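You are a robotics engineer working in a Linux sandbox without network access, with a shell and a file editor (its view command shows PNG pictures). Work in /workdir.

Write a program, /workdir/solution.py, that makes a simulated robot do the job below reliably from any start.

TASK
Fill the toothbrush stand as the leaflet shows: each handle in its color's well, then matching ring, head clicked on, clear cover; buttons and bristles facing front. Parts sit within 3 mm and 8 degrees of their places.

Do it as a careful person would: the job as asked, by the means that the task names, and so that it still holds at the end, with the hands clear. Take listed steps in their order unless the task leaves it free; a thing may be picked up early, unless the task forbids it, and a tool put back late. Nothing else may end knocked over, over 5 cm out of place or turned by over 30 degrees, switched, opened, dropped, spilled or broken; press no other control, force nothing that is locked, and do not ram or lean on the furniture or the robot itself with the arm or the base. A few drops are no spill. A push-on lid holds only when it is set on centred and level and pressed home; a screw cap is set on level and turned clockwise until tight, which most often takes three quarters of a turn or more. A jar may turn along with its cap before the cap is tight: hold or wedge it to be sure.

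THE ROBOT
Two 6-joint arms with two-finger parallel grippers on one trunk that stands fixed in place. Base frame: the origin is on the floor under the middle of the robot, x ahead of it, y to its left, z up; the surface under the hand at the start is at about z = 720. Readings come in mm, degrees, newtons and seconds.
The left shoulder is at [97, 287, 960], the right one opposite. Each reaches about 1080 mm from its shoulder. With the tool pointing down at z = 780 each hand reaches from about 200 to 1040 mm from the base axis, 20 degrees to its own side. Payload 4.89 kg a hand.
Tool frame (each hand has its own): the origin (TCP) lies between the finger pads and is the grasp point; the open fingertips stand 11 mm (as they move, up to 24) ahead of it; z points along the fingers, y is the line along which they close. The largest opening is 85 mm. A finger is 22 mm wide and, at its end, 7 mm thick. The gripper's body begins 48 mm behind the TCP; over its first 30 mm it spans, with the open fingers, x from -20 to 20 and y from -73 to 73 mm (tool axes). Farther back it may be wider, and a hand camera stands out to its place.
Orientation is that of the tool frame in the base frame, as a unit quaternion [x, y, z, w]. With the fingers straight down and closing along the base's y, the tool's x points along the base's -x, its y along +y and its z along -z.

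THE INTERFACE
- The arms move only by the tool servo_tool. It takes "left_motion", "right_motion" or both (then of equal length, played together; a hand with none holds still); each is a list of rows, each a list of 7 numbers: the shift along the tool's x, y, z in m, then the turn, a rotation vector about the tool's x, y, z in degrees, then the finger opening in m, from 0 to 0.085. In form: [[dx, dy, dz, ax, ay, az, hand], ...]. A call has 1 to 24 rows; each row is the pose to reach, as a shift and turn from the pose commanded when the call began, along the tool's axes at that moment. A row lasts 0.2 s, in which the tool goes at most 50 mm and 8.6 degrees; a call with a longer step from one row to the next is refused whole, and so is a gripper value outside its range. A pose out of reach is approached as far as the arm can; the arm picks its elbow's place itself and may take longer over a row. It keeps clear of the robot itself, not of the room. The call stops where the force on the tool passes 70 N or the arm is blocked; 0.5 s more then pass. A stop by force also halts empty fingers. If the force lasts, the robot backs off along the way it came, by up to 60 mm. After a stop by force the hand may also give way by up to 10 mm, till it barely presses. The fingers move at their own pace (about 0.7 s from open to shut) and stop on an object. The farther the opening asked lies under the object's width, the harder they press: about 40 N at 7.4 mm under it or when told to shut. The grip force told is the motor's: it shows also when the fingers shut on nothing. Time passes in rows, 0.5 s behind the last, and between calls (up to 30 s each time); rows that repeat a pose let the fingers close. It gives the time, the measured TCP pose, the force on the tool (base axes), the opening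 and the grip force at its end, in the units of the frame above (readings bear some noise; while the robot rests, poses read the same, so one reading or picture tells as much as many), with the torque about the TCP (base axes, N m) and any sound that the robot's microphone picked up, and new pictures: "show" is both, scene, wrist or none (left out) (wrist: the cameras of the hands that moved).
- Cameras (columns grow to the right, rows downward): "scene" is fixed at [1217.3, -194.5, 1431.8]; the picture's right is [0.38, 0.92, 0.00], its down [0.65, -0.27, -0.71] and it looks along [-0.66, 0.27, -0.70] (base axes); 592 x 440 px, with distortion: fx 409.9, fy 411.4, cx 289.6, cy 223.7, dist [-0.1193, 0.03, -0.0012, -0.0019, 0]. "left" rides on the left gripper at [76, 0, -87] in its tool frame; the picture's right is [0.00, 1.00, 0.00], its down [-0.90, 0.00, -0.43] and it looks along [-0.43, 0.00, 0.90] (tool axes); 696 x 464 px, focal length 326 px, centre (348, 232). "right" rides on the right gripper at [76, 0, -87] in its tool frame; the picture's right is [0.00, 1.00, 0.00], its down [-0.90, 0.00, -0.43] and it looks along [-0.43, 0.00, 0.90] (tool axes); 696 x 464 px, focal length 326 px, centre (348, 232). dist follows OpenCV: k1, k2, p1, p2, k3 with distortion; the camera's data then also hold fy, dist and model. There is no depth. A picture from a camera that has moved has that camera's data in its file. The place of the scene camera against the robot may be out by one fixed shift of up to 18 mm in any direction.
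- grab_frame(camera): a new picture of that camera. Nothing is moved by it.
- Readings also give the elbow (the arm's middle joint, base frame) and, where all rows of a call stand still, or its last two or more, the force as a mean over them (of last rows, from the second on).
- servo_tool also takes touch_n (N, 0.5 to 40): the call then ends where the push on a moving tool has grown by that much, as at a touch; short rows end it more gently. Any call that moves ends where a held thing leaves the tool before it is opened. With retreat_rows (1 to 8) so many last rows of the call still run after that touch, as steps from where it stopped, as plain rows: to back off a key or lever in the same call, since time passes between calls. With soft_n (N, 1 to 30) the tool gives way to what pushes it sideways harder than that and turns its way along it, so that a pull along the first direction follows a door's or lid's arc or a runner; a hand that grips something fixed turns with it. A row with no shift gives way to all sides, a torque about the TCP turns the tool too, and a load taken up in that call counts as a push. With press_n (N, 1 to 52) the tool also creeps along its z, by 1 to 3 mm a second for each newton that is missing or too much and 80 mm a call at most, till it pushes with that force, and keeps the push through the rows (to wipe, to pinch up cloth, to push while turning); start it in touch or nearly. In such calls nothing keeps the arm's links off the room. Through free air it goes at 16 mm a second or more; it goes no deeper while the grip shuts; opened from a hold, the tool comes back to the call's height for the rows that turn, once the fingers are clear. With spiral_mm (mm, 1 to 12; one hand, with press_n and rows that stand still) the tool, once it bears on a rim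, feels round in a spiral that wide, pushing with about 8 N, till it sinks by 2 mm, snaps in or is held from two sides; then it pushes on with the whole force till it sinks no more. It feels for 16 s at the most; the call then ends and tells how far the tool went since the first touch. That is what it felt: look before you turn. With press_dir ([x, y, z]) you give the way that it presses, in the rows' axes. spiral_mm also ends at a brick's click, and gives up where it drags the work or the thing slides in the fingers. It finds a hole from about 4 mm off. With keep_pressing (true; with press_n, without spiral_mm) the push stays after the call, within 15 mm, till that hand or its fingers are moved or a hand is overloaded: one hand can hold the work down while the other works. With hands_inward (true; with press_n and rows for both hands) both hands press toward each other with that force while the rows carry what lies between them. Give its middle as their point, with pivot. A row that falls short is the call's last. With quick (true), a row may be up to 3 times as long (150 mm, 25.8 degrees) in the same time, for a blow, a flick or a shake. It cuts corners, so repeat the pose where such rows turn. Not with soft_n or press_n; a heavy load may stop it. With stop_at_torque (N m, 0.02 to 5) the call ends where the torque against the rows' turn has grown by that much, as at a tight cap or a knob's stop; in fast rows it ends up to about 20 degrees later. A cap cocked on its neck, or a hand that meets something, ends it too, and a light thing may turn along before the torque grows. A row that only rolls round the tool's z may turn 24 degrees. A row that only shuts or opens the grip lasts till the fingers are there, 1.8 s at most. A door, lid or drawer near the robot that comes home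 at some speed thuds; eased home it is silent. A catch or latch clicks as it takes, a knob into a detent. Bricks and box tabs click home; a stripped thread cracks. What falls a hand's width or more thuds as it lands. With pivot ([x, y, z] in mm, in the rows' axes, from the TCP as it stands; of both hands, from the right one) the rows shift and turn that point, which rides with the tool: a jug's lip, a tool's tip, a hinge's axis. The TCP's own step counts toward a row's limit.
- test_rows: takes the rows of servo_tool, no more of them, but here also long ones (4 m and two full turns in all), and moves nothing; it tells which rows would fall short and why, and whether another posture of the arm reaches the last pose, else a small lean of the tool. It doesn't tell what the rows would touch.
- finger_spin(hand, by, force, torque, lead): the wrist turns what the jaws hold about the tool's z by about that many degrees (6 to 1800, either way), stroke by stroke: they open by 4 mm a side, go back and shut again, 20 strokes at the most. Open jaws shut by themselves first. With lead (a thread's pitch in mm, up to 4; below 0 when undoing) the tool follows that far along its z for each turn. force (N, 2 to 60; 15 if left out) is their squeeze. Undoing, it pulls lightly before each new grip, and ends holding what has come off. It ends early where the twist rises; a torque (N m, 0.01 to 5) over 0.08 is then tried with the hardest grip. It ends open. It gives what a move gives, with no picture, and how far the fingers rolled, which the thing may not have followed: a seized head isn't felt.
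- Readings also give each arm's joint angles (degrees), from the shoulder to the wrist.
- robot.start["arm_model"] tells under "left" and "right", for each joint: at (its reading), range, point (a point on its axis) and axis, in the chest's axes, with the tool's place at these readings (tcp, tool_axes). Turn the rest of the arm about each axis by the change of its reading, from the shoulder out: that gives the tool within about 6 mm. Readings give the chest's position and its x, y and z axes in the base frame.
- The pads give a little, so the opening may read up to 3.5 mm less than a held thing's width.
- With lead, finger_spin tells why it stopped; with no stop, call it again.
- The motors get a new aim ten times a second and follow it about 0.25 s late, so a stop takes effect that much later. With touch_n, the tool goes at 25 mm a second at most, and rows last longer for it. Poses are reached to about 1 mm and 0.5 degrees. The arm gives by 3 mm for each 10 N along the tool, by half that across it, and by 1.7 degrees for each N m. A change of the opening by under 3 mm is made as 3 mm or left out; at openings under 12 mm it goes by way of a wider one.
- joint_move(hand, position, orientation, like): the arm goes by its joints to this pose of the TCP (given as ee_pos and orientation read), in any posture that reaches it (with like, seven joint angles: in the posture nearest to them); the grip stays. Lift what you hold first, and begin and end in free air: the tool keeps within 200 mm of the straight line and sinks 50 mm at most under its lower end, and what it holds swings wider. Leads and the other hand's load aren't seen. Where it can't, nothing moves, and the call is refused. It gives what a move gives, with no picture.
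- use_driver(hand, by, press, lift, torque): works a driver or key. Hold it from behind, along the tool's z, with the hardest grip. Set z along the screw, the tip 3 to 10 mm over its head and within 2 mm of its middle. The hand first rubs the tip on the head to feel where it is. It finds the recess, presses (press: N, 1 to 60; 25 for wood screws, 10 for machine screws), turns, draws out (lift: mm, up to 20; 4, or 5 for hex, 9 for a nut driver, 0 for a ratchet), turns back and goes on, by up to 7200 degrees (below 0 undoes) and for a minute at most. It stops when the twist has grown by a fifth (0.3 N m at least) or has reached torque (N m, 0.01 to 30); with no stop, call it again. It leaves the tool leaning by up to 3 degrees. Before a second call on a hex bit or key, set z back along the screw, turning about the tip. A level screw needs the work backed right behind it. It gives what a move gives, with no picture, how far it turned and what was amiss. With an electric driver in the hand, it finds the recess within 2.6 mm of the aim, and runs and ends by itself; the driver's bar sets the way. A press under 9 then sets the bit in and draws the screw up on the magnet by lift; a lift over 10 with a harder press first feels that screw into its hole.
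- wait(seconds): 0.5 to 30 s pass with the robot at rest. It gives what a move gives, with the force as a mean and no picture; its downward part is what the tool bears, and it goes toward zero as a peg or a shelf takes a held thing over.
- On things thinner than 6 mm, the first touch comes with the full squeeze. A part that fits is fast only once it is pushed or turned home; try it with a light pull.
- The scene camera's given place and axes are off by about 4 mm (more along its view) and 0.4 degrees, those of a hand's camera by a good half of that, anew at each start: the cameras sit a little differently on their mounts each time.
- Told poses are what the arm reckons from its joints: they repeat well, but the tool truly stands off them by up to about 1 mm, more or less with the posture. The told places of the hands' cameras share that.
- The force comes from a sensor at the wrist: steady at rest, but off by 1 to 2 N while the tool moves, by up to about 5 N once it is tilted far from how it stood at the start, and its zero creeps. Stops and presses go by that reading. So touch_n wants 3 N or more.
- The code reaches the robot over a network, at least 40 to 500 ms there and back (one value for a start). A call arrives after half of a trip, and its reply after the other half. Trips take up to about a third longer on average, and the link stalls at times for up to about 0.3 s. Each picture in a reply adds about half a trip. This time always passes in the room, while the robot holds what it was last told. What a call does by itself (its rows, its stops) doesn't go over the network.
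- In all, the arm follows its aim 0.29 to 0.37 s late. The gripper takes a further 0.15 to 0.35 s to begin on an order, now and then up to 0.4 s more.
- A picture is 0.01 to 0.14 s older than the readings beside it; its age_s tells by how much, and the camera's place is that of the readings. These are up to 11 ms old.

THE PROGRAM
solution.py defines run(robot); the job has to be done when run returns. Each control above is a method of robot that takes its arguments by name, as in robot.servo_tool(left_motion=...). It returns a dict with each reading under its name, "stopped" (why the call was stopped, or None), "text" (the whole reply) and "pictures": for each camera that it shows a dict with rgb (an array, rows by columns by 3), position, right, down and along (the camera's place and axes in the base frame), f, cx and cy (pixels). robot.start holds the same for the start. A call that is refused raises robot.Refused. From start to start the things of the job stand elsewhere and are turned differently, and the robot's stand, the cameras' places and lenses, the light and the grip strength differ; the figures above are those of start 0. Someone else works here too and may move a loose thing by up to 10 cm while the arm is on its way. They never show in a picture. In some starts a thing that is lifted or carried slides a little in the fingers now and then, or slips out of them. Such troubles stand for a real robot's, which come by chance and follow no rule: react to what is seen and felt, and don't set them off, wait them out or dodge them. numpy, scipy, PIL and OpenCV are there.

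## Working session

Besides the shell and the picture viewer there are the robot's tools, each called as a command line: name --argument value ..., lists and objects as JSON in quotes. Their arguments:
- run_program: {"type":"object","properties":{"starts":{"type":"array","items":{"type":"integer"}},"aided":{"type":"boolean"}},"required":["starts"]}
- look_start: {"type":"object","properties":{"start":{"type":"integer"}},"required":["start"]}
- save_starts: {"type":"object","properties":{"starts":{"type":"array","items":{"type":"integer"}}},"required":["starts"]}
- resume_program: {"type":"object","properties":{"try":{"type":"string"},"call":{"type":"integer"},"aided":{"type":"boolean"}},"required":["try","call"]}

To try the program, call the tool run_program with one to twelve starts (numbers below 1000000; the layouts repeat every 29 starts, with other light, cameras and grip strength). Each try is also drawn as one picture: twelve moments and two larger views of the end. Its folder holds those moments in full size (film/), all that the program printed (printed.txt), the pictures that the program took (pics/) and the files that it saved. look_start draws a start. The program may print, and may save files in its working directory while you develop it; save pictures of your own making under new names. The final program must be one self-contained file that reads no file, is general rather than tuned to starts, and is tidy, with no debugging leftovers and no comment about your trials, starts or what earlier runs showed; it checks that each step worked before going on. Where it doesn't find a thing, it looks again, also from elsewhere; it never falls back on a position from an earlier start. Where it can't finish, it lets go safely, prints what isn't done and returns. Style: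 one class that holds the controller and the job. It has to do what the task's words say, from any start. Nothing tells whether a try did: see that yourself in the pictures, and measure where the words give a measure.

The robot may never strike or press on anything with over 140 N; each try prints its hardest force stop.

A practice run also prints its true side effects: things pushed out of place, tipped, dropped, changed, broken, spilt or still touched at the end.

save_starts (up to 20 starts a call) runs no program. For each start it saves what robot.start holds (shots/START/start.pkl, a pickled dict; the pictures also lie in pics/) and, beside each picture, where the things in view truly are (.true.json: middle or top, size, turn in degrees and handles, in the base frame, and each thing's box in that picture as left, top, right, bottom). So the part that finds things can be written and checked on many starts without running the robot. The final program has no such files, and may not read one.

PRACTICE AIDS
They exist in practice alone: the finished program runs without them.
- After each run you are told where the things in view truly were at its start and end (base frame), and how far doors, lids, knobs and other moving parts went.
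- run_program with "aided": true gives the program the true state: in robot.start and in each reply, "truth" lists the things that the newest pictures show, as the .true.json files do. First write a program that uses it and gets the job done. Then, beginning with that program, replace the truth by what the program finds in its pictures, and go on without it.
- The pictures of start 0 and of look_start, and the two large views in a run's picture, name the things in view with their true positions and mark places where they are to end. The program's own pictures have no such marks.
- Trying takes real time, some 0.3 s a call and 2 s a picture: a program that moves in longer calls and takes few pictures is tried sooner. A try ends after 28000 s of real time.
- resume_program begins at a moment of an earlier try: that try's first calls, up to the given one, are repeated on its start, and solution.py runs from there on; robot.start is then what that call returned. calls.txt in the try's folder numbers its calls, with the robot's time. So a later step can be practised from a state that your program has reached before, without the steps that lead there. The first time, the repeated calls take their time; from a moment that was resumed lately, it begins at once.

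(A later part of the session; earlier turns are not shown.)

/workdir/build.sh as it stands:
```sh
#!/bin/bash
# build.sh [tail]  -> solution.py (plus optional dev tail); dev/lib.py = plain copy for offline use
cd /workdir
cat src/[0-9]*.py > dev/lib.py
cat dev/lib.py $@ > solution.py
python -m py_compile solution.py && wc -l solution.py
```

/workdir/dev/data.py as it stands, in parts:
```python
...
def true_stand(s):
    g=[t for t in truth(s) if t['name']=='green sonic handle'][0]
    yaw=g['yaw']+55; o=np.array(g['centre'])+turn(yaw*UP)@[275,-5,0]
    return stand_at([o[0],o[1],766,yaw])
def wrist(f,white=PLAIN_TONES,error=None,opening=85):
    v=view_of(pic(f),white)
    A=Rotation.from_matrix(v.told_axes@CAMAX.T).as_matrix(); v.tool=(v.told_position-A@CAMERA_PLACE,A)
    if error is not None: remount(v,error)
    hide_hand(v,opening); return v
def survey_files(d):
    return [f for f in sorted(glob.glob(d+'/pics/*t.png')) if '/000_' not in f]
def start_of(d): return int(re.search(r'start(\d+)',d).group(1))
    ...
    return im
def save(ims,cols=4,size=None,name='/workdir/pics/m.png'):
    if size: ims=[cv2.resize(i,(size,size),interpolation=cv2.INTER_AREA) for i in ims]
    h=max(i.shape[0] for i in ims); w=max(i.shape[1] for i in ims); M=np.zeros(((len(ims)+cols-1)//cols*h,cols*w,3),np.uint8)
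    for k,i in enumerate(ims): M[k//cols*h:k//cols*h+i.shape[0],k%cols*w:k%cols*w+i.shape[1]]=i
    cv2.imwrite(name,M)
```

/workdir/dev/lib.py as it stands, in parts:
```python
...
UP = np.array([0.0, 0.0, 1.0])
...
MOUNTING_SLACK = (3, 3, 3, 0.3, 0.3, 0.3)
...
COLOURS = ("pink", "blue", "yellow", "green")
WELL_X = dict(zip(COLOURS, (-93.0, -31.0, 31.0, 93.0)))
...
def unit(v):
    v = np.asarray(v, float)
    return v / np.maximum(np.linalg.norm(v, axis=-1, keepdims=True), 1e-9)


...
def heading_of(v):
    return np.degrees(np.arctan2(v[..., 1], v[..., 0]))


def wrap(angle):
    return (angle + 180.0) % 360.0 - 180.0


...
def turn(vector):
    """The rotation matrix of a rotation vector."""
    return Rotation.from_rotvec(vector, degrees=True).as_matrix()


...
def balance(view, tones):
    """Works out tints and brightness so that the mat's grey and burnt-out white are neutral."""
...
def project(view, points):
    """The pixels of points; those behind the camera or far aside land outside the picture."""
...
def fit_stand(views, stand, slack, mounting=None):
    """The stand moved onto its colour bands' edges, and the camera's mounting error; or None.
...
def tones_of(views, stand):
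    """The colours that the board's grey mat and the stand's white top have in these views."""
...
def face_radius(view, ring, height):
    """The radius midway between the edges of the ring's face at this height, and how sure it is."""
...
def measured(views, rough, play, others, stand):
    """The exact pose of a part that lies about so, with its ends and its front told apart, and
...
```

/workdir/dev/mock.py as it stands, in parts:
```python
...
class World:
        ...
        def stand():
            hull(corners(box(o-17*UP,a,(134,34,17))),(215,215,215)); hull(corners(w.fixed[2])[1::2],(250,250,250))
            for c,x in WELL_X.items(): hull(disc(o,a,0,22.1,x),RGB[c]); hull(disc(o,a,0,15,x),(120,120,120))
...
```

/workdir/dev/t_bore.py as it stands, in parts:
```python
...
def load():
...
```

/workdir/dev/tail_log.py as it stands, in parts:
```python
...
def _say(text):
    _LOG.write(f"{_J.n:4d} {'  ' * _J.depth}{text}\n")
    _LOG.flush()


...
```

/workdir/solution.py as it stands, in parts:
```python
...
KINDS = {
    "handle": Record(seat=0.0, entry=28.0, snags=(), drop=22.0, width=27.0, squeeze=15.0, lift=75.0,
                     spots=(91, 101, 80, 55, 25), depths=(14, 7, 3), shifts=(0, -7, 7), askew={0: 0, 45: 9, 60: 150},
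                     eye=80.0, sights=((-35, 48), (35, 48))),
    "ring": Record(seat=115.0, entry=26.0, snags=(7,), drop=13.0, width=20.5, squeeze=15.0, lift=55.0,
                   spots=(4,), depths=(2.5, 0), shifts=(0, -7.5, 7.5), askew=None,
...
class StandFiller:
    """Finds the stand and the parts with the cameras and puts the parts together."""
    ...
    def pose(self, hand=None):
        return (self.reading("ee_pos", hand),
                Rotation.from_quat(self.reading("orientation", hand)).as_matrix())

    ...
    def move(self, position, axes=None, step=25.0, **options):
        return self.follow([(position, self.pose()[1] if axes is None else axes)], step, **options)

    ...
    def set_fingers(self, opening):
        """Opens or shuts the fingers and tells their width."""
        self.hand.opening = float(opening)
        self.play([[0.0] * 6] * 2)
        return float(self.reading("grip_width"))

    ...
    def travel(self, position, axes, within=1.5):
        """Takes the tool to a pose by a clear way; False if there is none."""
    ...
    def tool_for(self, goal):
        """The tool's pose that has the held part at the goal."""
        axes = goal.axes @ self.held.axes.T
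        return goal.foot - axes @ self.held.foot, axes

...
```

run_program --starts '[118,151,128,164]'

```text
start 118: the program ran to its end; ended at 1430 s after 751 calls; force stops 0; side effects: none; picture: runs/019_start118/film.png
truly, at the start (base frame, mm): pink sonic handle middle [880.0, 68.0, 803.0], turned -30.0 degrees; pink name ring middle [549.0, -149.0, 724.0], turned -129.0 degrees; brush cover middle [505.0, 163.0, 763.0], turned 23.0 degrees; blue sonic handle middle [480.0, 68.0, 803.0], turned 40.0 degrees; blue name ring middle [879.0, -119.0, 736.0], turned 35.0 degrees; brush cover middle [548.0, -62.0, 775.0], turned -14.0 degrees; yellow sonic handle middle [955.0, 68.0, 803.0], turned 60.0 degrees; yellow name ring middle [375.0, -107.0, 736.0], turned 153.0 degrees; brush cover middle [618.0, -120.0, 775.0], turned 120.0 degrees; green sonic handle middle [405.0, 68.0, 803.0], turned -55.0 degrees; green name ring middle [815.0, -87.0, 736.0], turned 0.0 degrees; brush cover middle [848.0, 175.0, 739.0], turned -1.0 degrees; sonic brush head middle [590.0, -37.0, 768.0], turned 25.0 degrees; sonic brush head middle [650.0, -37.0, 768.0], turned -40.0 degrees; sonic brush head middle [710.0, -38.0, 768.0], turned 10.0 degrees; sonic brush head middle [770.0, -37.0, 768.0], turned 55.0 degrees
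truly, at the end (base frame, mm): pink sonic handle middle [587.0, 62.0, 809.0], turned 0.0 degrees; brush cover middle [587.0, 62.0, 896.0], turned 21.0 degrees; blue sonic handle middle [649.0, 63.0, 809.0], turned 1.0 degrees; brush cover middle [649.0, 63.0, 896.0], turned 1.0 degrees; yellow sonic handle middle [712.0, 63.0, 809.0], turned 0.0 degrees; brush cover middle [774.0, 63.0, 896.0], turned 137.0 degrees; green sonic handle middle [773.0, 62.0, 809.0], turned 0.0 degrees; brush cover middle [712.0, 62.0, 896.0], turned -35.0 degrees

start 151: the program ran to its end; ended at 1466 s after 685 calls; force stops 0; side effects: none; picture: runs/019_start151/film.png
truly, at the start (base frame, mm): pink sonic handle middle [880.0, 118.0, 803.0], turned -30.0 degrees; pink name ring middle [512.0, -100.0, 724.0], turned -107.0 degrees; brush cover middle [491.0, 232.0, 733.0], turned -2.0 degrees; blue sonic handle middle [480.0, 118.0, 803.0], turned 40.0 degrees; blue name ring middle [861.0, -15.0, 736.0], turned -31.0 degrees; brush cover middle [487.0, 6.0, 775.0], turned -158.0 degrees; yellow sonic handle middle [955.0, 118.0, 803.0], turned 60.0 degrees; yellow name ring middle [412.0, -67.0, 736.0], turned 27.0 degrees; brush cover middle [598.0, -83.0, 775.0], turned -45.0 degrees; green sonic handle middle [405.0, 118.0, 803.0], turned -55.0 degrees; green name ring middle [874.0, -94.0, 731.0], turned 65.0 degrees; brush cover middle [948.0, -49.0, 775.0], turned 102.0 degrees; sonic brush head middle [590.0, 13.0, 768.0], turned 25.0 degrees; sonic brush head middle [650.0, 13.0, 768.0], turned -40.0 degrees; sonic brush head middle [710.0, 12.0, 768.0], turned 10.0 degrees; sonic brush head middle [770.0, 13.0, 768.0], turned 55.0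 degrees
truly, at the end (base frame, mm): pink sonic handle middle [588.0, 113.0, 809.0], turned 0.0 degrees; brush cover middle [587.0, 112.0, 896.0], turned -97.0 degrees; blue sonic handle middle [649.0, 113.0, 809.0], turned 0.0 degrees; brush cover middle [650.0, 113.0, 896.0], turned -158.0 degrees; yellow sonic handle middle [711.0, 113.0, 809.0], turned -2.0 degrees; brush cover middle [711.0, 114.0, 896.0], turned -30.0 degrees; green sonic handle middle [773.0, 112.0, 809.0], turned 0.0 degrees; green name ring middle [773.0, 112.0, 857.0], turned -170.0 degrees; brush cover middle [773.0, 113.0, 896.0], turned 116.0 degrees; sonic brush head middle [711.0, 113.0, 897.0], turned 1.0 degrees; sonic brush head middle [773.0, 112.0, 897.0], turned 0.0 degrees

start 128: the program ran to its end; ended at 1356 s after 769 calls; force stops 0; side effects: none; picture: runs/019_start128/film.png
truly, at the start (base frame, mm): pink sonic handle middle [880.0, 18.0, 803.0], turned -30.0 degrees; pink name ring middle [343.0, -81.0, 724.0], turned -71.0 degrees; brush cover middle [449.0, -101.0, 775.0], turned -147.0 degrees; blue sonic handle middle [480.0, 18.0, 803.0], turned 40.0 degrees; blue name ring middle [858.0, -196.0, 730.0], turned 154.0 degrees; brush cover middle [431.0, 124.0, 747.0], turned -14.0 degrees; yellow sonic handle middle [955.0, 18.0, 803.0], turned 60.0 degrees; brush cover middle [910.0, -178.0, 775.0], turned 74.0 degrees; green sonic handle middle [405.0, 18.0, 803.0], turned -55.0 degrees; green name ring middle [815.0, -137.0, 736.0], turned 0.0 degrees; brush cover middle [918.0, -114.0, 775.0], turned -74.0 degrees; sonic brush head middle [590.0, -87.0, 768.0], turned 25.0 degrees; sonic brush head middle [650.0, -87.0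, 768.0], turned -40.0 degrees; sonic brush head middle [710.0, -88.0, 768.0], turned 10.0 degrees; sonic brush head middle [770.0, -87.0, 768.0], turned 55.0 degrees; leaflet middle [622.0, 280.0, 853.0], turned 9.0 degrees
truly, at the end (base frame, mm): pink sonic handle middle [587.0, 13.0, 809.0], turned 0.0 degrees; brush cover middle [649.0, 13.0, 896.0], turned -148.0 degrees; blue sonic handle middle [649.0, 13.0, 809.0], turned 0.0 degrees; blue name ring middle [649.0, 13.0, 857.0], turned -94.0 degrees; brush cover middle [587.0, 12.0, 896.0], turned -106.0 degrees; yellow sonic handle middle [711.0, 13.0, 809.0], turned 2.0 degrees; brush cover middle [774.0, 13.0, 896.0], turned 88.0 degrees; green sonic handle middle [773.0, 13.0, 809.0], turned -1.0 degrees; green name ring middle [773.0, 13.0, 857.0], turned 16.0 degrees; brush cover middle [712.0, 14.0, 896.0], turned -88.0 degrees; sonic brush head middle [773.0, 13.0, 897.0], turned 0.0 degrees

start 164: the program ran to its end; ended at 1552 s after 786 calls; force stops 0; side effects: none; picture: runs/019_start164/film.png
truly, at the start (base frame, mm): pink sonic handle middle [880.0, 68.0, 803.0], turned -30.0 degrees; pink name ring middle [545.0, -101.0, 736.0], turned 175.0 degrees; brush cover middle [475.0, 154.0, 763.0], turned 63.0 degrees; blue sonic handle middle [480.0, 68.0, 803.0], turned 40.0 degrees; blue name ring middle [871.0, -69.0, 736.0], turned 165.0 degrees; brush cover middle [348.0, 177.0, 733.0], turned -158.0 degrees; yellow sonic handle middle [955.0, 68.0, 803.0], turned 60.0 degrees; yellow name ring middle [433.0, -144.0, 731.0], turned 3.0 degrees; brush cover middle [850.0, -17.0, 775.0], turned 0.0 degrees; green sonic handle middle [405.0, 68.0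, 803.0], turned -55.0 degrees; green name ring middle [848.0, -145.0, 730.0], turned -154.0 degrees; brush cover middle [816.0, 175.0, 740.0], turned 133.0 degrees; sonic brush head middle [590.0, -37.0, 768.0], turned 25.0 degrees; sonic brush head middle [650.0, -37.0, 768.0], turned -40.0 degrees; sonic brush head middle [710.0, -38.0, 768.0], turned 10.0 degrees; sonic brush head middle [770.0, -37.0, 768.0], turned 55.0 degrees
truly, at the end (base frame, mm): pink sonic handle middle [587.0, 63.0, 809.0], turned 1.0 degrees; brush cover middle [587.0, 62.0, 896.0], turned 54.0 degrees; blue sonic handle middle [649.0, 63.0, 809.0], turned 2.0 degrees; brush cover middle [773.0, 62.0, 896.0], turned 36.0 degrees; yellow sonic handle middle [711.0, 63.0, 809.0], turned -1.0 degrees; yellow name ring middle [712.0, 63.0, 857.0], turned 66.0 degrees; brush cover middle [712.0, 63.0, 896.0], turned 15.0 degrees; green sonic handle middle [773.0, 63.0, 809.0], turned 0.0 degrees; brush cover middle [649.0, 63.0, 896.0], turned 109.0 degrees; sonic brush head middle [711.0, 63.0, 897.0], turned 2.0 degrees
```

View /workdir/runs/019_start164/film.png

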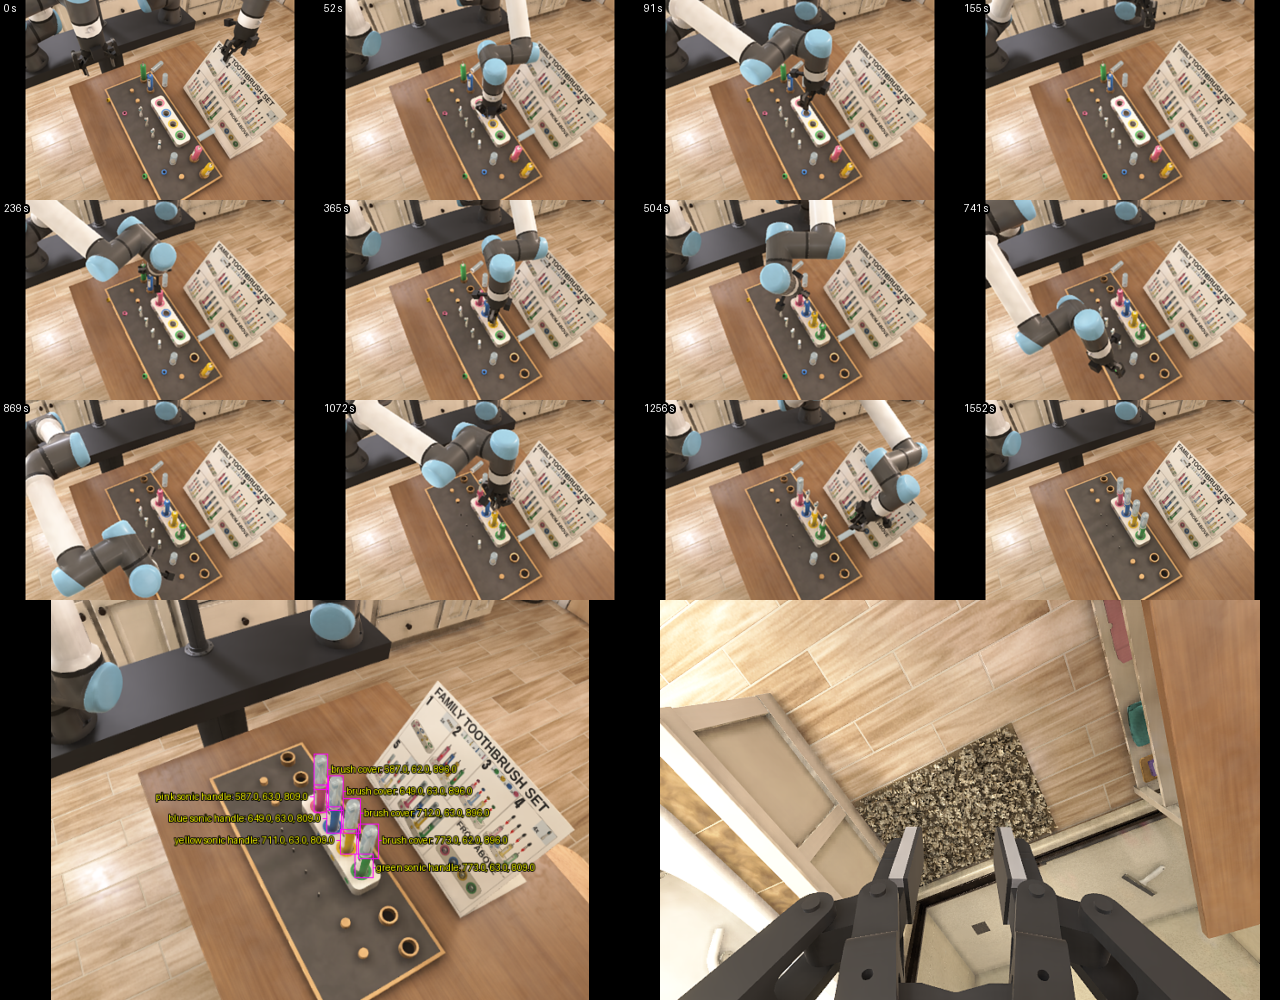

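```bash
cd /workdir && for d in runs/019*; do echo $d; cat $d/printed.txt | head; done; ls runs/019_start164 runs/019_start164/film; ls runs/019_start164/pics | head -12; cat runs/019_start164/pics/1*_right.json | head -c 700; sed -n 100,104p runs/019_start164/calls.txt
```

```text
runs/019_start118
runs/019_start128
runs/019_start151
runs/019_start164
runs/019_start164:
calls.txt
film
film.png
pics
printed.txt
solution.py

runs/019_start164/film:
00_0s.png
01_52s.png
02_91s.png
03_155s.png
04_236s.png
05_365s.png
06_504s.png
07_741s.png
08_869s.png
09_1072s.png
10_1256s.png
11_1552s.png
000_left.json
000_left.png
000_right.json
000_right.png
000_scene.json
000_scene.png
008_left.json
008_left.png
010_left.json
010_left.png
015_left.json
015_left.png
{"position": [587.3, -33.6, 957.3], "right": [-1.0, -0.0002, -0.0031], "down": [-0.0022, 0.7608, 0.6491], "along": [0.0022, 0.6491, -0.7607], "f": 326.0, "cx": 348.0, "cy": 232.0, "age_s": 0.037}{"position": [501.6, -58.4, 954.8], "right": [-0.893, 0.1532, -0.4231], "down": [-0.2362, 0.6409, 0.7304], "along": [0.383, 0.7523, -0.5361], "f": 326.0, "cx": 348.0, "cy": 232.0, "age_s": 0.019}{"position": [673.9, -58.5, 954.1], "right": [-0.8638, -0.4948, 0.0957], "down": [-0.1831, 0.4849, 0.8552], "along": [-0.4696, 0.7211, -0.5093], "f": 326.0, "cx": 348.0, "cy": 232.0, "age_s": 0.016}{"position": [490.1, -80.2, 948.1], "right": [-0.7752, -0.4525, -0.4409], "down": [-0.6071, 0.3406, 0.7179], "al100 236.3 s servo_tool
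101 236.5 s grab_frame
102 239.0 s servo_tool
103 243.0 s servo_tool
104 243.1 s grab_frame
```

```bash
cd /workdir/dev && cat > verify.py <<'EOF'
from data import *
def check(d):
    s=start_of(d); st=true_stand(s); fs=sorted(survey_files(d),key=lambda f:int(os.path.basename(f).split('_')[0]))
    cams=[json.load(open(f.replace('.png','.json'))) for f in fs]; num=[int(os.path.basename(f).split('_')[0]) for f in fs]
    cal={}
    for hand in ('left','right'):
        vs=[wrist(f) for f in [f for f in fs if hand in f][:6]]; tones=tones_of(vs,st)
        for v in vs: balance(v,tones)
        cal[hand]=(tones,fit_stand(vs,st,(20,20,0,5),MOUNTING_SLACK))
    def views_at(z,c):
        out=[]
        for f,cam,n in zip(fs,cams,num):
            hand='left' if 'left' in f else 'right'; S=cal[hand][1]; t=S.origin+S.axes@(WELL_X[c],0,z-766)
            A=np.column_stack([cam[k] for k in ('right','down','along')]); l=(t-cam['position'])@A
            if l[2]>100 and np.hypot(l[0],l[1]-l[2]*np.tan(np.radians(-11.45)))<5 and l[2]<330: out.append((n,f,hand))
        return [(n,wrist(f,cal[h][0],cal[h][1].error),cal[h][1]) for n,f,h in out[-2:]]
    ims=[];txt=[]
    def crop(v,p,half,w=110,h=110):
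        c=project(v,p); k=h/2/half*((p-v.position)@v.axes[:,2])/326
        up=unit(project(v,p+UP)-c); R=np.array([[-up[1],up[0]],[-up[0],-up[1]]])*k
        return cv2.warpAffine(np.uint8(v.rgb[...,::-1]),np.float32(np.c_[R,(w/2,h/2)-R@c]),(w,h),flags=cv2.INTER_CUBIC)
    for c in COLOURS:
        col=np.zeros((220,300,3),np.uint8); t=c[0]
        rv=views_at(857,c)
        if rv:
            S=rv[0][2]; ring=Record(kind='ring',colour=c,foot=S.origin+S.axes@(WELL_X[c],0,87),axes=np.eye(3))
            t+=' r%s'%'/'.join('%.2f'%face_radius(v,ring,8.)[0] for _,v,_ in rv)
            for i,(n,v,_) in enumerate(rv): col[110*i:110*i+110,:110]=crop(v,ring.foot+6*UP,17)
        hv=views_at(911,c)
        if hv:
            S=hv[0][2]; head=Record(kind='head',colour=None,foot=S.origin+S.axes@(WELL_X[c],0,95),axes=S.axes@turn(-90*UP))
            q,sh=measured([v for _,v,_ in hv],head,2,[],S); t+=' h y%.0f z%+.1f s%.1f'%(wrap(heading_of(q.axes[:,0])-heading_of(head.axes[:,0])),q.foot[2]-head.foot[2],sh)
            col[:,110:205]=crop(hv[-1][1],head.foot+30*UP,40,95,220)
        cv=views_at(896,c)
        if cv: col[:,205:]=crop(cv[-1][1],head.foot+25*UP,52,95,220)
        ims.append(col); txt.append(t)
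    print(s,' | '.join(txt),'| printed:',open(d+'/printed.txt').read().strip() or '-')
    row=np.hstack(ims); cv2.putText(row,str(s),(2,14),0,.5,(0,255,255),1); return row
rows=[check(d) for a in sys.argv[1:] for d in sorted(glob.glob(f'/workdir/runs/{a}*'),key=start_of)]
cv2.imwrite('/workdir/pics/m.png',np.vstack(rows))
EOF
python verify.py 019
```

```text
118 p r8.05/7.78 h y0 z-0.3 s0.8 | b r8.00/7.76 h y-3 z-0.6 s0.9 | y r8.06/7.88 h y-1 z-0.5 s0.9 | g r7.96/7.72 h y0 z-0.1 s0.8 | printed: -
128 p r8.02/7.71 h y-0 z+1.1 s0.9 | b r8.28/7.81 h y-2 z+1.1 s0.9 | y r8.12/7.77 h y-0 z+0.7 s0.9 | g r7.88/7.74 h y-1 z+0.8 s1.0 | printed: -
151 p r8.11/7.82 h y-0 z+1.4 s0.8 | b r7.99/7.76 h y-1 z+0.6 s0.9 | y r8.06/7.90 h y1 z+0.5 s0.9 | g r8.08/7.73 h y0 z+0.5 s0.9 | printed: -
164 p r7.97/7.87 h y2 z+0.6 s0.9 | b r7.99/7.78 h y-0 z+0.9 s0.9 | y r8.17/7.87 h y2 z+0.1 s0.9 | g r8.04/7.65 h y1 z-0.1 s0.9 | printed: -
```

View /workdir/pics/m.png

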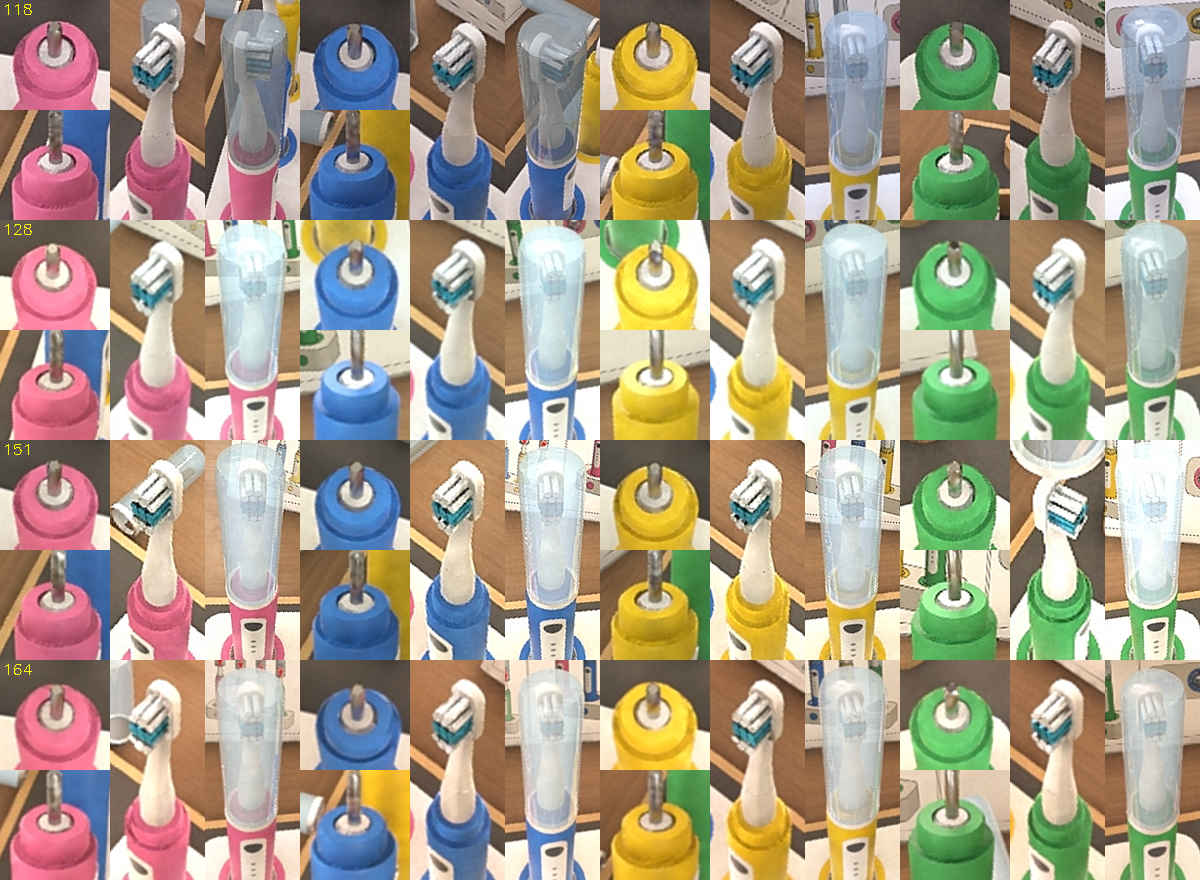

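```bash
cd /workdir/dev && python verify.py 018_start11; cp ../solution.py good_019.py; cat > tail_drop.py <<'EOF'


_DROPS, _put = {("handle", "pink"), ("handle", "green"), ("ring", "blue"), ("head", "yellow"), ("cover", "pink")}, StandFiller.put


def _dropping(self, goal, true=True):
    if (goal.kind, goal.well) in _DROPS:
        _DROPS.discard((goal.kind, goal.well))
        position, axes = self.tool_for(goal)
        here, frame = self.pose()
        spot = 0.6 * here + 0.4 * position
        spot[2] = here[2] + 25
        if goal.kind == "handle":
            spot = spot - 45 * self.stand.axes[:, 1]
        self.travel(spot, frame)
        if goal.kind == "handle":
            self.move(self.pose()[0], self.pose()[1] @ turn((0, -16, 0)))
        _say("DROPPING")
        self.set_fingers(60)
        self.set_fingers(KINDS[goal.kind].squeeze)
    return _put(self, goal, true)


StandFiller.put = _dropping
EOF
cat tail_log.py tail_drop.py > tail_both.py; cd ..; ./build.sh dev/tail_both.py
```

```text
11 p r7.95/7.76 h y0 z+0.3 s0.7 | b r8.18/7.68 h y0 z-0.0 s0.7 | y r8.65/8.47 h y-0 z+0.2 s0.8 | g r8.00/7.67 h y1 z-0.1 s0.7 | printed: -
1836 solution.py
```

run_program --starts '[58,62,36,53]' --aided true

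```text
start 58: the program ran to its end; ended at 1861 s after 928 calls; force stops 0; side effects: none; picture: runs/020_start58/film.png
truly, at the start (base frame, mm): pink sonic handle middle [880.0, 118.0, 803.0], turned -30.0 degrees; brush cover middle [435.0, 213.0, 763.0], turned 174.0 degrees; blue sonic handle middle [480.0, 118.0, 803.0], turned 40.0 degrees; blue name ring middle [836.0, -139.0, 724.0], turned 175.0 degrees; brush cover middle [359.0, 198.0, 763.0], turned 30.0 degrees; yellow sonic handle middle [955.0, 118.0, 803.0], turned 60.0 degrees; yellow name ring middle [342.0, 115.0, 724.0], turned -77.0 degrees; brush cover middle [838.0, 169.0, 775.0], turned 101.0 degrees; green sonic handle middle [405.0, 118.0, 803.0], turned -55.0 degrees; green name ring middle [815.0, -37.0, 736.0], turned 0.0 degrees; brush cover middle [982.0, -15.0, 775.0], turned 59.0 degrees; sonic brush head middle [590.0, 13.0, 768.0], turned 25.0 degrees; sonic brush head middle [650.0, 13.0, 768.0], turned -40.0 degrees; sonic brush head middle [710.0, 12.0, 768.0], turned 10.0 degrees; sonic brush head middle [770.0, 13.0, 768.0], turned 55.0 degrees; leaflet middle [620.0, 354.0, 853.0], turned 2.0 degrees
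truly, at the end (base frame, mm): pink sonic handle middle [587.0, 113.0, 809.0], turned -2.0 degrees; brush cover middle [586.0, 112.0, 896.0], turned -153.0 degrees; blue sonic handle middle [649.0, 113.0, 809.0], turned -1.0 degrees; brush cover middle [774.0, 114.0, 896.0], turned 8.0 degrees; yellow sonic handle middle [712.0, 113.0, 809.0], turned -1.0 degrees; brush cover middle [649.0, 114.0, 896.0], turned 100.0 degrees; green sonic handle middle [773.0, 113.0, 809.0], turned 0.0 degrees; brush cover middle [713.0, 113.0, 896.0], turned 44.0 degrees

start 62: the program ran to its end; ended at 2203 s after 939 calls; force stops 0; side effects: tb green on the floor; picture: runs/020_start62/film.png
truly, at the start (base frame, mm): pink sonic handle middle [880.0, -32.0, 803.0], turned -30.0 degrees; pink name ring middle [508.0, -231.0, 736.0], turned -58.0 degrees; brush cover middle [512.0, 74.0, 743.0], turned -12.0 degrees; blue sonic handle middle [480.0, -32.0, 803.0], turned 40.0 degrees; blue name ring middle [874.0, -216.0, 736.0], turned -41.0 degrees; brush cover middle [409.0, -147.0, 775.0], turned -34.0 degrees; yellow sonic handle middle [955.0, -32.0, 803.0], turned 60.0 degrees; yellow name ring middle [605.0, -219.0, 736.0], turned -120.0 degrees; brush cover middle [850.0, -117.0, 775.0], turned 0.0 degrees; green sonic handle middle [405.0, -32.0, 803.0], turned -55.0 degrees; green name ring middle [815.0, -187.0, 736.0], turned 0.0 degrees; brush cover middle [957.0, -191.0, 775.0], turned 19.0 degrees; sonic brush head middle [590.0, -137.0, 768.0], turned 25.0 degrees; sonic brush head middle [650.0, -137.0, 768.0], turned -40.0 degrees; sonic brush head middle [710.0, -138.0, 768.0], turned 10.0 degrees; sonic brush head middle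 [770.0, -137.0, 768.0], turned 55.0 degrees
truly, at the end (base frame, mm): pink sonic handle middle [587.0, -37.0, 809.0], turned 1.0 degrees; pink name ring middle [588.0, -37.0, 857.0], turned -133.0 degrees; brush cover middle [588.0, -37.0, 896.0], turned -126.0 degrees; blue sonic handle middle [649.0, -37.0, 809.0], turned 0.0 degrees; blue name ring middle [650.0, -37.0, 857.0], turned 62.0 degrees; brush cover middle [409.0, -147.0, 775.0], turned -34.0 degrees; yellow sonic handle middle [711.0, -37.0, 809.0], turned 1.0 degrees; yellow name ring middle [711.0, -37.0, 857.0], turned -31.0 degrees; brush cover middle [650.0, -38.0, 896.0], turned 0.0 degrees; green sonic handle middle [607.0, -587.0, 14.0], turned -46.0 degrees; green name ring middle [373.0, -398.0, 724.0], turned 41.0 degrees; brush cover middle [711.0, -38.0, 896.0], turned 34.0 degrees; sonic brush head middle [587.0, -37.0, 897.0], turned 0.0 degrees; sonic brush head middle [649.0, -37.0, 897.0], turned 0.0 degrees; sonic brush head middle [711.0, -37.0, 897.0], turned 0.0 degrees; sonic brush head middle [770.0, -137.0, 768.0], turned 57.0 degrees
Not done: the handle at the green well.
Not done: the ring at the green well.
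Not done: the head at the green well.
Not done: the cover at the green well.

start 36: the program ran to its end; ended at 2063 s after 912 calls; force stops 0; side effects: none; picture: runs/020_start36/film.png
truly, at the start (base frame, mm): pink sonic handle middle [880.0, 168.0, 803.0], turned -30.0 degrees; pink name ring middle [409.0, -8.0, 736.0], turned -130.0 degrees; brush cover middle [488.0, 42.0, 775.0], turned 31.0 degrees; blue sonic handle middle [480.0, 168.0, 803.0], turned 40.0 degrees; blue name ring middle [878.0, -31.0, 736.0], turned 179.0 degrees; brush cover middle [382.0, 81.0, 775.0], turned -83.0 degrees; yellow sonic handle middle [955.0, 168.0, 803.0], turned 60.0 degrees; yellow name ring middle [586.0, -23.0, 736.0], turned 91.0 degrees; brush cover middle [711.0, 277.0, 733.0], turned 11.0 degrees; green sonic handle middle [405.0, 168.0, 803.0], turned -55.0 degrees; green name ring middle [815.0, 13.0, 736.0], turned 0.0 degrees; brush cover middle [922.0, 30.0, 775.0], turned -55.0 degrees; sonic brush head middle [590.0, 63.0, 768.0], turned 25.0 degrees; sonic brush head middle [650.0, 63.0, 768.0], turned -40.0 degrees; sonic brush head middle [710.0, 62.0, 768.0], turned 10.0 degrees; sonic brush head middle [770.0, 63.0, 768.0], turned 55.0 degrees
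truly, at the end (base frame, mm): pink sonic handle middle [588.0, 163.0, 809.0], turned 0.0 degrees; pink name ring middle [588.0, 164.0, 857.0], turned -117.0 degrees; brush cover middle [588.0, 164.0, 896.0], turned 45.0 degrees; blue sonic handle middle [649.0, 163.0, 809.0], turned 0.0 degrees; blue name ring middle [649.0, 163.0, 857.0], turned -119.0 degrees; brush cover middle [772.0, 163.0, 896.0], turned -98.0 degrees; yellow sonic handle middle [711.0, 163.0, 809.0], turned 1.0 degrees; brush cover middle [649.0, 163.0, 896.0], turned -1.0 degrees; green sonic handle middle [773.0, 163.0, 809.0], turned -1.0 degrees; brush cover middle [711.0, 165.0, 896.0], turned -41.0 degrees; sonic brush head middle [588.0, 163.0, 897.0], turned 1.0 degrees; sonic brush head middle [649.0, 163.0, 897.0], turned -1.0 degrees

start 53: the program ran to its end; ended at 1856 s after 876 calls; force stops 0; side effects: none; picture: runs/020_start53/film.png
truly, at the start (base frame, mm): pink sonic handle middle [880.0, 68.0, 803.0], turned -30.0 degrees; pink name ring middle [525.0, -150.0, 724.0], turned -151.0 degrees; brush cover middle [609.0, -79.0, 775.0], turned -37.0 degrees; blue sonic handle middle [480.0, 68.0, 803.0], turned 40.0 degrees; blue name ring middle [880.0, -87.0, 736.0], turned 0.0 degrees; brush cover middle [395.0, -34.0, 775.0], turned 44.0 degrees; yellow sonic handle middle [955.0, 68.0, 803.0], turned 60.0 degrees; yellow name ring middle [501.0, -93.0, 736.0], turned -48.0 degrees; brush cover middle [735.0, 174.0, 749.0], turned 11.0 degrees; green sonic handle middle [405.0, 68.0, 803.0], turned -55.0 degrees; green name ring middle [783.0, -196.0, 724.0], turned -97.0 degrees; brush cover middle [963.0, -98.0, 775.0], turned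 71.0 degrees; sonic brush head middle [590.0, -37.0, 768.0], turned 25.0 degrees; sonic brush head middle [650.0, -37.0, 768.0], turned -40.0 degrees; sonic brush head middle [710.0, -37.0, 768.0], turned 10.0 degrees; sonic brush head middle [770.0, -37.0, 768.0], turned 55.0 degrees
truly, at the end (base frame, mm): pink sonic handle middle [588.0, 63.0, 809.0], turned 2.0 degrees; brush cover middle [588.0, 64.0, 896.0], turned -45.0 degrees; blue sonic handle middle [649.0, 63.0, 809.0], turned 0.0 degrees; brush cover middle [775.0, 63.0, 896.0], turned 37.0 degrees; yellow sonic handle middle [711.0, 63.0, 809.0], turned 0.0 degrees; brush cover middle [648.0, 63.0, 896.0], turned 15.0 degrees; green sonic handle middle [774.0, 63.0, 809.0], turned 0.0 degrees; green name ring middle [774.0, 63.0, 857.0], turned -83.0 degrees; brush cover middle [712.0, 64.0, 896.0], turned 86.0 degrees; sonic brush head middle [711.0, 63.0, 897.0], turned -2.0 degrees; sonic brush head middle [774.0, 63.0, 897.0], turned 1.0 degrees
```

```bash
cd /workdir && python dev/sm.py 020 | cut -c1-230; cd dev; python verify.py 020_start58 020_start36 020_start53
```

```text
== 020_start36
SURVEY
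64 handle pink: (ha-30/-30) Pl5 PUT-F ASIDE SURVEY (ha-32/-32) Pl9 h-0 (ha0/0)
133 handle blue: (ha39/40) Pl13 h-1 (ha0/0)
159 handle yellow: (ha56/60) Pl21 h-1 (ha4/3) (ha1/1)
202 handle green: (ha-49/-55) (ha-54/-55) Pl11 PUT-F ASIDE SURVEY (ha-117/153) Pl109 PUT-F h0 ASIDE (ha-92/-92) Pl15 h-0 (ha-1/-1)
303 ring pink: Pl0 h0 (ha1/0)
333 ring blue: Pl17 PUT-F ASIDE SURVEY Pl10 h0 (ha0/0)
397 ring yellow: Pl0 h0 (ha2/1)
432 ring green: Pl0 h0 (ha0/-1)
466 head pink: (he27/26) Pl8 h12 click-0/12.3 (he0/1)
504 head blue: (he-40/-40) Pl11 h12 click0/12.3 (he-1/-1)
542 head yellow: (he10/10) Pl39 THUD PUT-F ASIDE SURVEY (he76/142) Pr126>rest (he170/142) Pr96>rest SLIP PUT-F ASIDE SURVEY (he164/142) Pr96>rest h-0 (he-32/-30) Pr12 h12 click2/12.8 (he1/1)
674 head green: (he51/51) Pl48 (he50/51) Pl18 h12 click0/12.8 (he-1/-2)
719 cover pink: Pl21>rest h-0 Pr152 Pr122 PUT-F ASIDE SURVEY Pr0 h0
818 cover blue: Pr99 h2
850 cover yellow: Pr12 h0
880 cover green: Pr12 h-0
== 020_start53
SURVEY
65 handle pink: (ha-30/-30) Pr15 PUT-F ASIDE SURVEY (ha130/40) (ha130/40) Pr225 h1 (ha2/2)
137 handle blue: (ha40/40) Pr11 h0 (ha-0/0)
167 handle yellow: (ha60/60) Pl62 (ha64/60) Pl23 h-0 (ha-4/-4) (ha0/0)
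223 handle green: (ha59/-55) (ha-54/-55) (ha-54/-55) Pl11 PUT-F ASIDE SURVEY (ha-136/-45) Pl96>rest h0 (ha-165/-165) Pl14 h-1 (ha-0/0)
329 ring pink: Pl12 GRIP-F Pl13 h0 (ha2/2)
373 ring blue: Pl23 PUT-F ASIDE SURVEY Pl18 GRIP-F Pl20 h-0 (ha0/0)
455 ring yellow: Pl0 h0 (ha-0/0)
486 ring green: Pl17 h-0 (ha-0/0)
523 head pink: (he26/25) Pl13 h12 click0/12.5 (he-0/0)
562 head blue: (he-41/-40) Pl10 h11 click0/12.5 (he-0/0)
599 head yellow: (he10/10) Pl38 THUD PUT-F ASIDE SURVEY (he40/40) Pl48 h12 click0/12.7 (he-2/-2)
672 head green: (he51/52) Pl21 h11 click0/12.5 (he1/1)
712 cover pink: Pl0 PUT-F ASIDE SURVEY Pl1 h-2
778 cover blue: Pr96 Pr64 h2
817 cover yellow: Pr12 h-0
843 cover green: Pr0 h1
== 020_start58
SURVEY
66 handle pink: (ha-30/-30) Pl5 PUT-F ASIDE SURVEY (ha-55/-145) Pr223 (ha-55/-145) Pr210 h0 (ha-3/-2)
143 handle blue: (ha40/40) Pr10 h0 (ha-0/0)
166 handle yellow: (ha61/60) Pl52 (ha61/60) Pl23 h-1 (ha-0/-1)
198 handle green: (ha-50/-55) (ha-54/-55) Pl11 PUT-F ASIDE SURVEY (ha51/-38) Pl197 h-1 (ha58/-135) (ha126/-135) (ha-135/-135) Pl14 h-1 (ha-1/0)
308 ring pink: Pl0 h0 (ha-2/-2)
334 ring blue: Pl23 PUT-F ASIDE SURVEY Pl2 h0 (ha-0/0)
409 ring yellow: Pl1 h0 (ha-0/-1)
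440 ring green: Pl2 SLIP PUT-F ASIDE SURVEY Pl1 h0 (ha-0/0)
509 head pink: (he25/25) Pl8 h11 click1/12.2 (he2/1)
546 head blue: (he-41/-40) Pl9 h12 click0/12.9 (he-2/-2)
585 head yellow: (he11/10) Pl36 THUD PUT-F ASIDE SURVEY (he58/-54) Pr154>rest (he58/-54) Pr124>rest h-2 (he-44/-43) Pr7 h12 click1/12.2 (he-1/0)
697 head green: (he55/55) Pr18 h12 click1/12.2 (he2/1)
732 cover pink: Pr0 PUT-F ASIDE SURVEY Pr91 PUT-F h0 ASIDE Pr1 h0
826 cover blue: Pl30 Pl0 h-0
862 cover yellow: Pr61 Pr31 h0
900 cover green: Pr5 h0
== 020_start62
SURVEY
66 handle pink: (ha-30/-30) Pr8 PUT-F ASIDE SURVEY (ha4/-149) Pr72 h0 (ha2/2)
137 handle blue: (ha40/40) Pr11 h-0 (ha1/1)
164 handle yellow: (ha59/60) Pr48 h-1 (ha1/1)
190 handle green: (ha-51/-55) (ha-55/-55) Pr11 THUD PUT-F ASIDE SURVEY (ha93/-46) MEASURE-F SURVEY (ha123/-46) MEASURE-F SURVEY (ha-158/-46) MEASURE-F SURVEY (ha-177/-46) MEASURE-F SURVEY (ha-164/-46) MEASURE-F
333 handle green: (ha80/-46) MEASURE-F SURVEY (ha118/-46) MEASURE-F SURVEY (ha177/-46) MEASURE-F SURVEY (ha-144/-46) MEASURE-F SURVEY (ha118/-46) MEASURE-F
430 ring pink: Pr2 h1 (ha2/2)
461 ring blue: Pr0 PUT-F ASIDE SURVEY Pr72>rest h2 Pr98 h6 (ha1/0)
559 ring yellow: Pr0 h1 (ha1/1)
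591 head pink: (he27/25) Pr6 h13 click1/12.3 (he1/0)
630 head blue: (he-41/-40) Pr7 h12 click1/12.3 (he1/0)
667 head yellow: (he11/10) Pr33 THUD PUT-F ASIDE SURVEY (he42/-70) Pr40>rest h0 (he42/-70) Pr124>rest h-2 (he-12/-11) Pr8 h13 click1/12.3 (he0/0)
789 cover pink: Pr90 PUT-F ASIDE SURVEY Pr21>rest h0 Pr119 h2
880 cover blue: Pr0 h-0
910 cover yellow: Pr5 h0
58 p r7.96/7.85 h y2 z+0.4 s0.8 | b r8.14/7.82 h y-1 z-0.2 s0.8 | y r8.06/7.83 h y-1 z+0.7 s0.8 | g r7.85/7.69 h y1 z+0.6 s0.8 | printed: -
36 p r8.03/7.77 h y0 z-0.3 s0.9 | b r8.11/7.77 h y-1 z+0.2 s0.8 | y r8.10/7.89 h y2 z+1.8 s0.8 | g r8.02/7.69 h y0 z-0.5 s0.8 | printed: -
53 p r7.86/7.79 h y-0 z-0.0 s0.9 | b r8.02/7.79 h y-0 z+0.1 s0.9 | y r8.05/7.91 h y-1 z+1.0 s0.8 | g r7.90/7.77 h y0 z+0.2 s0.7 | printed: -
```

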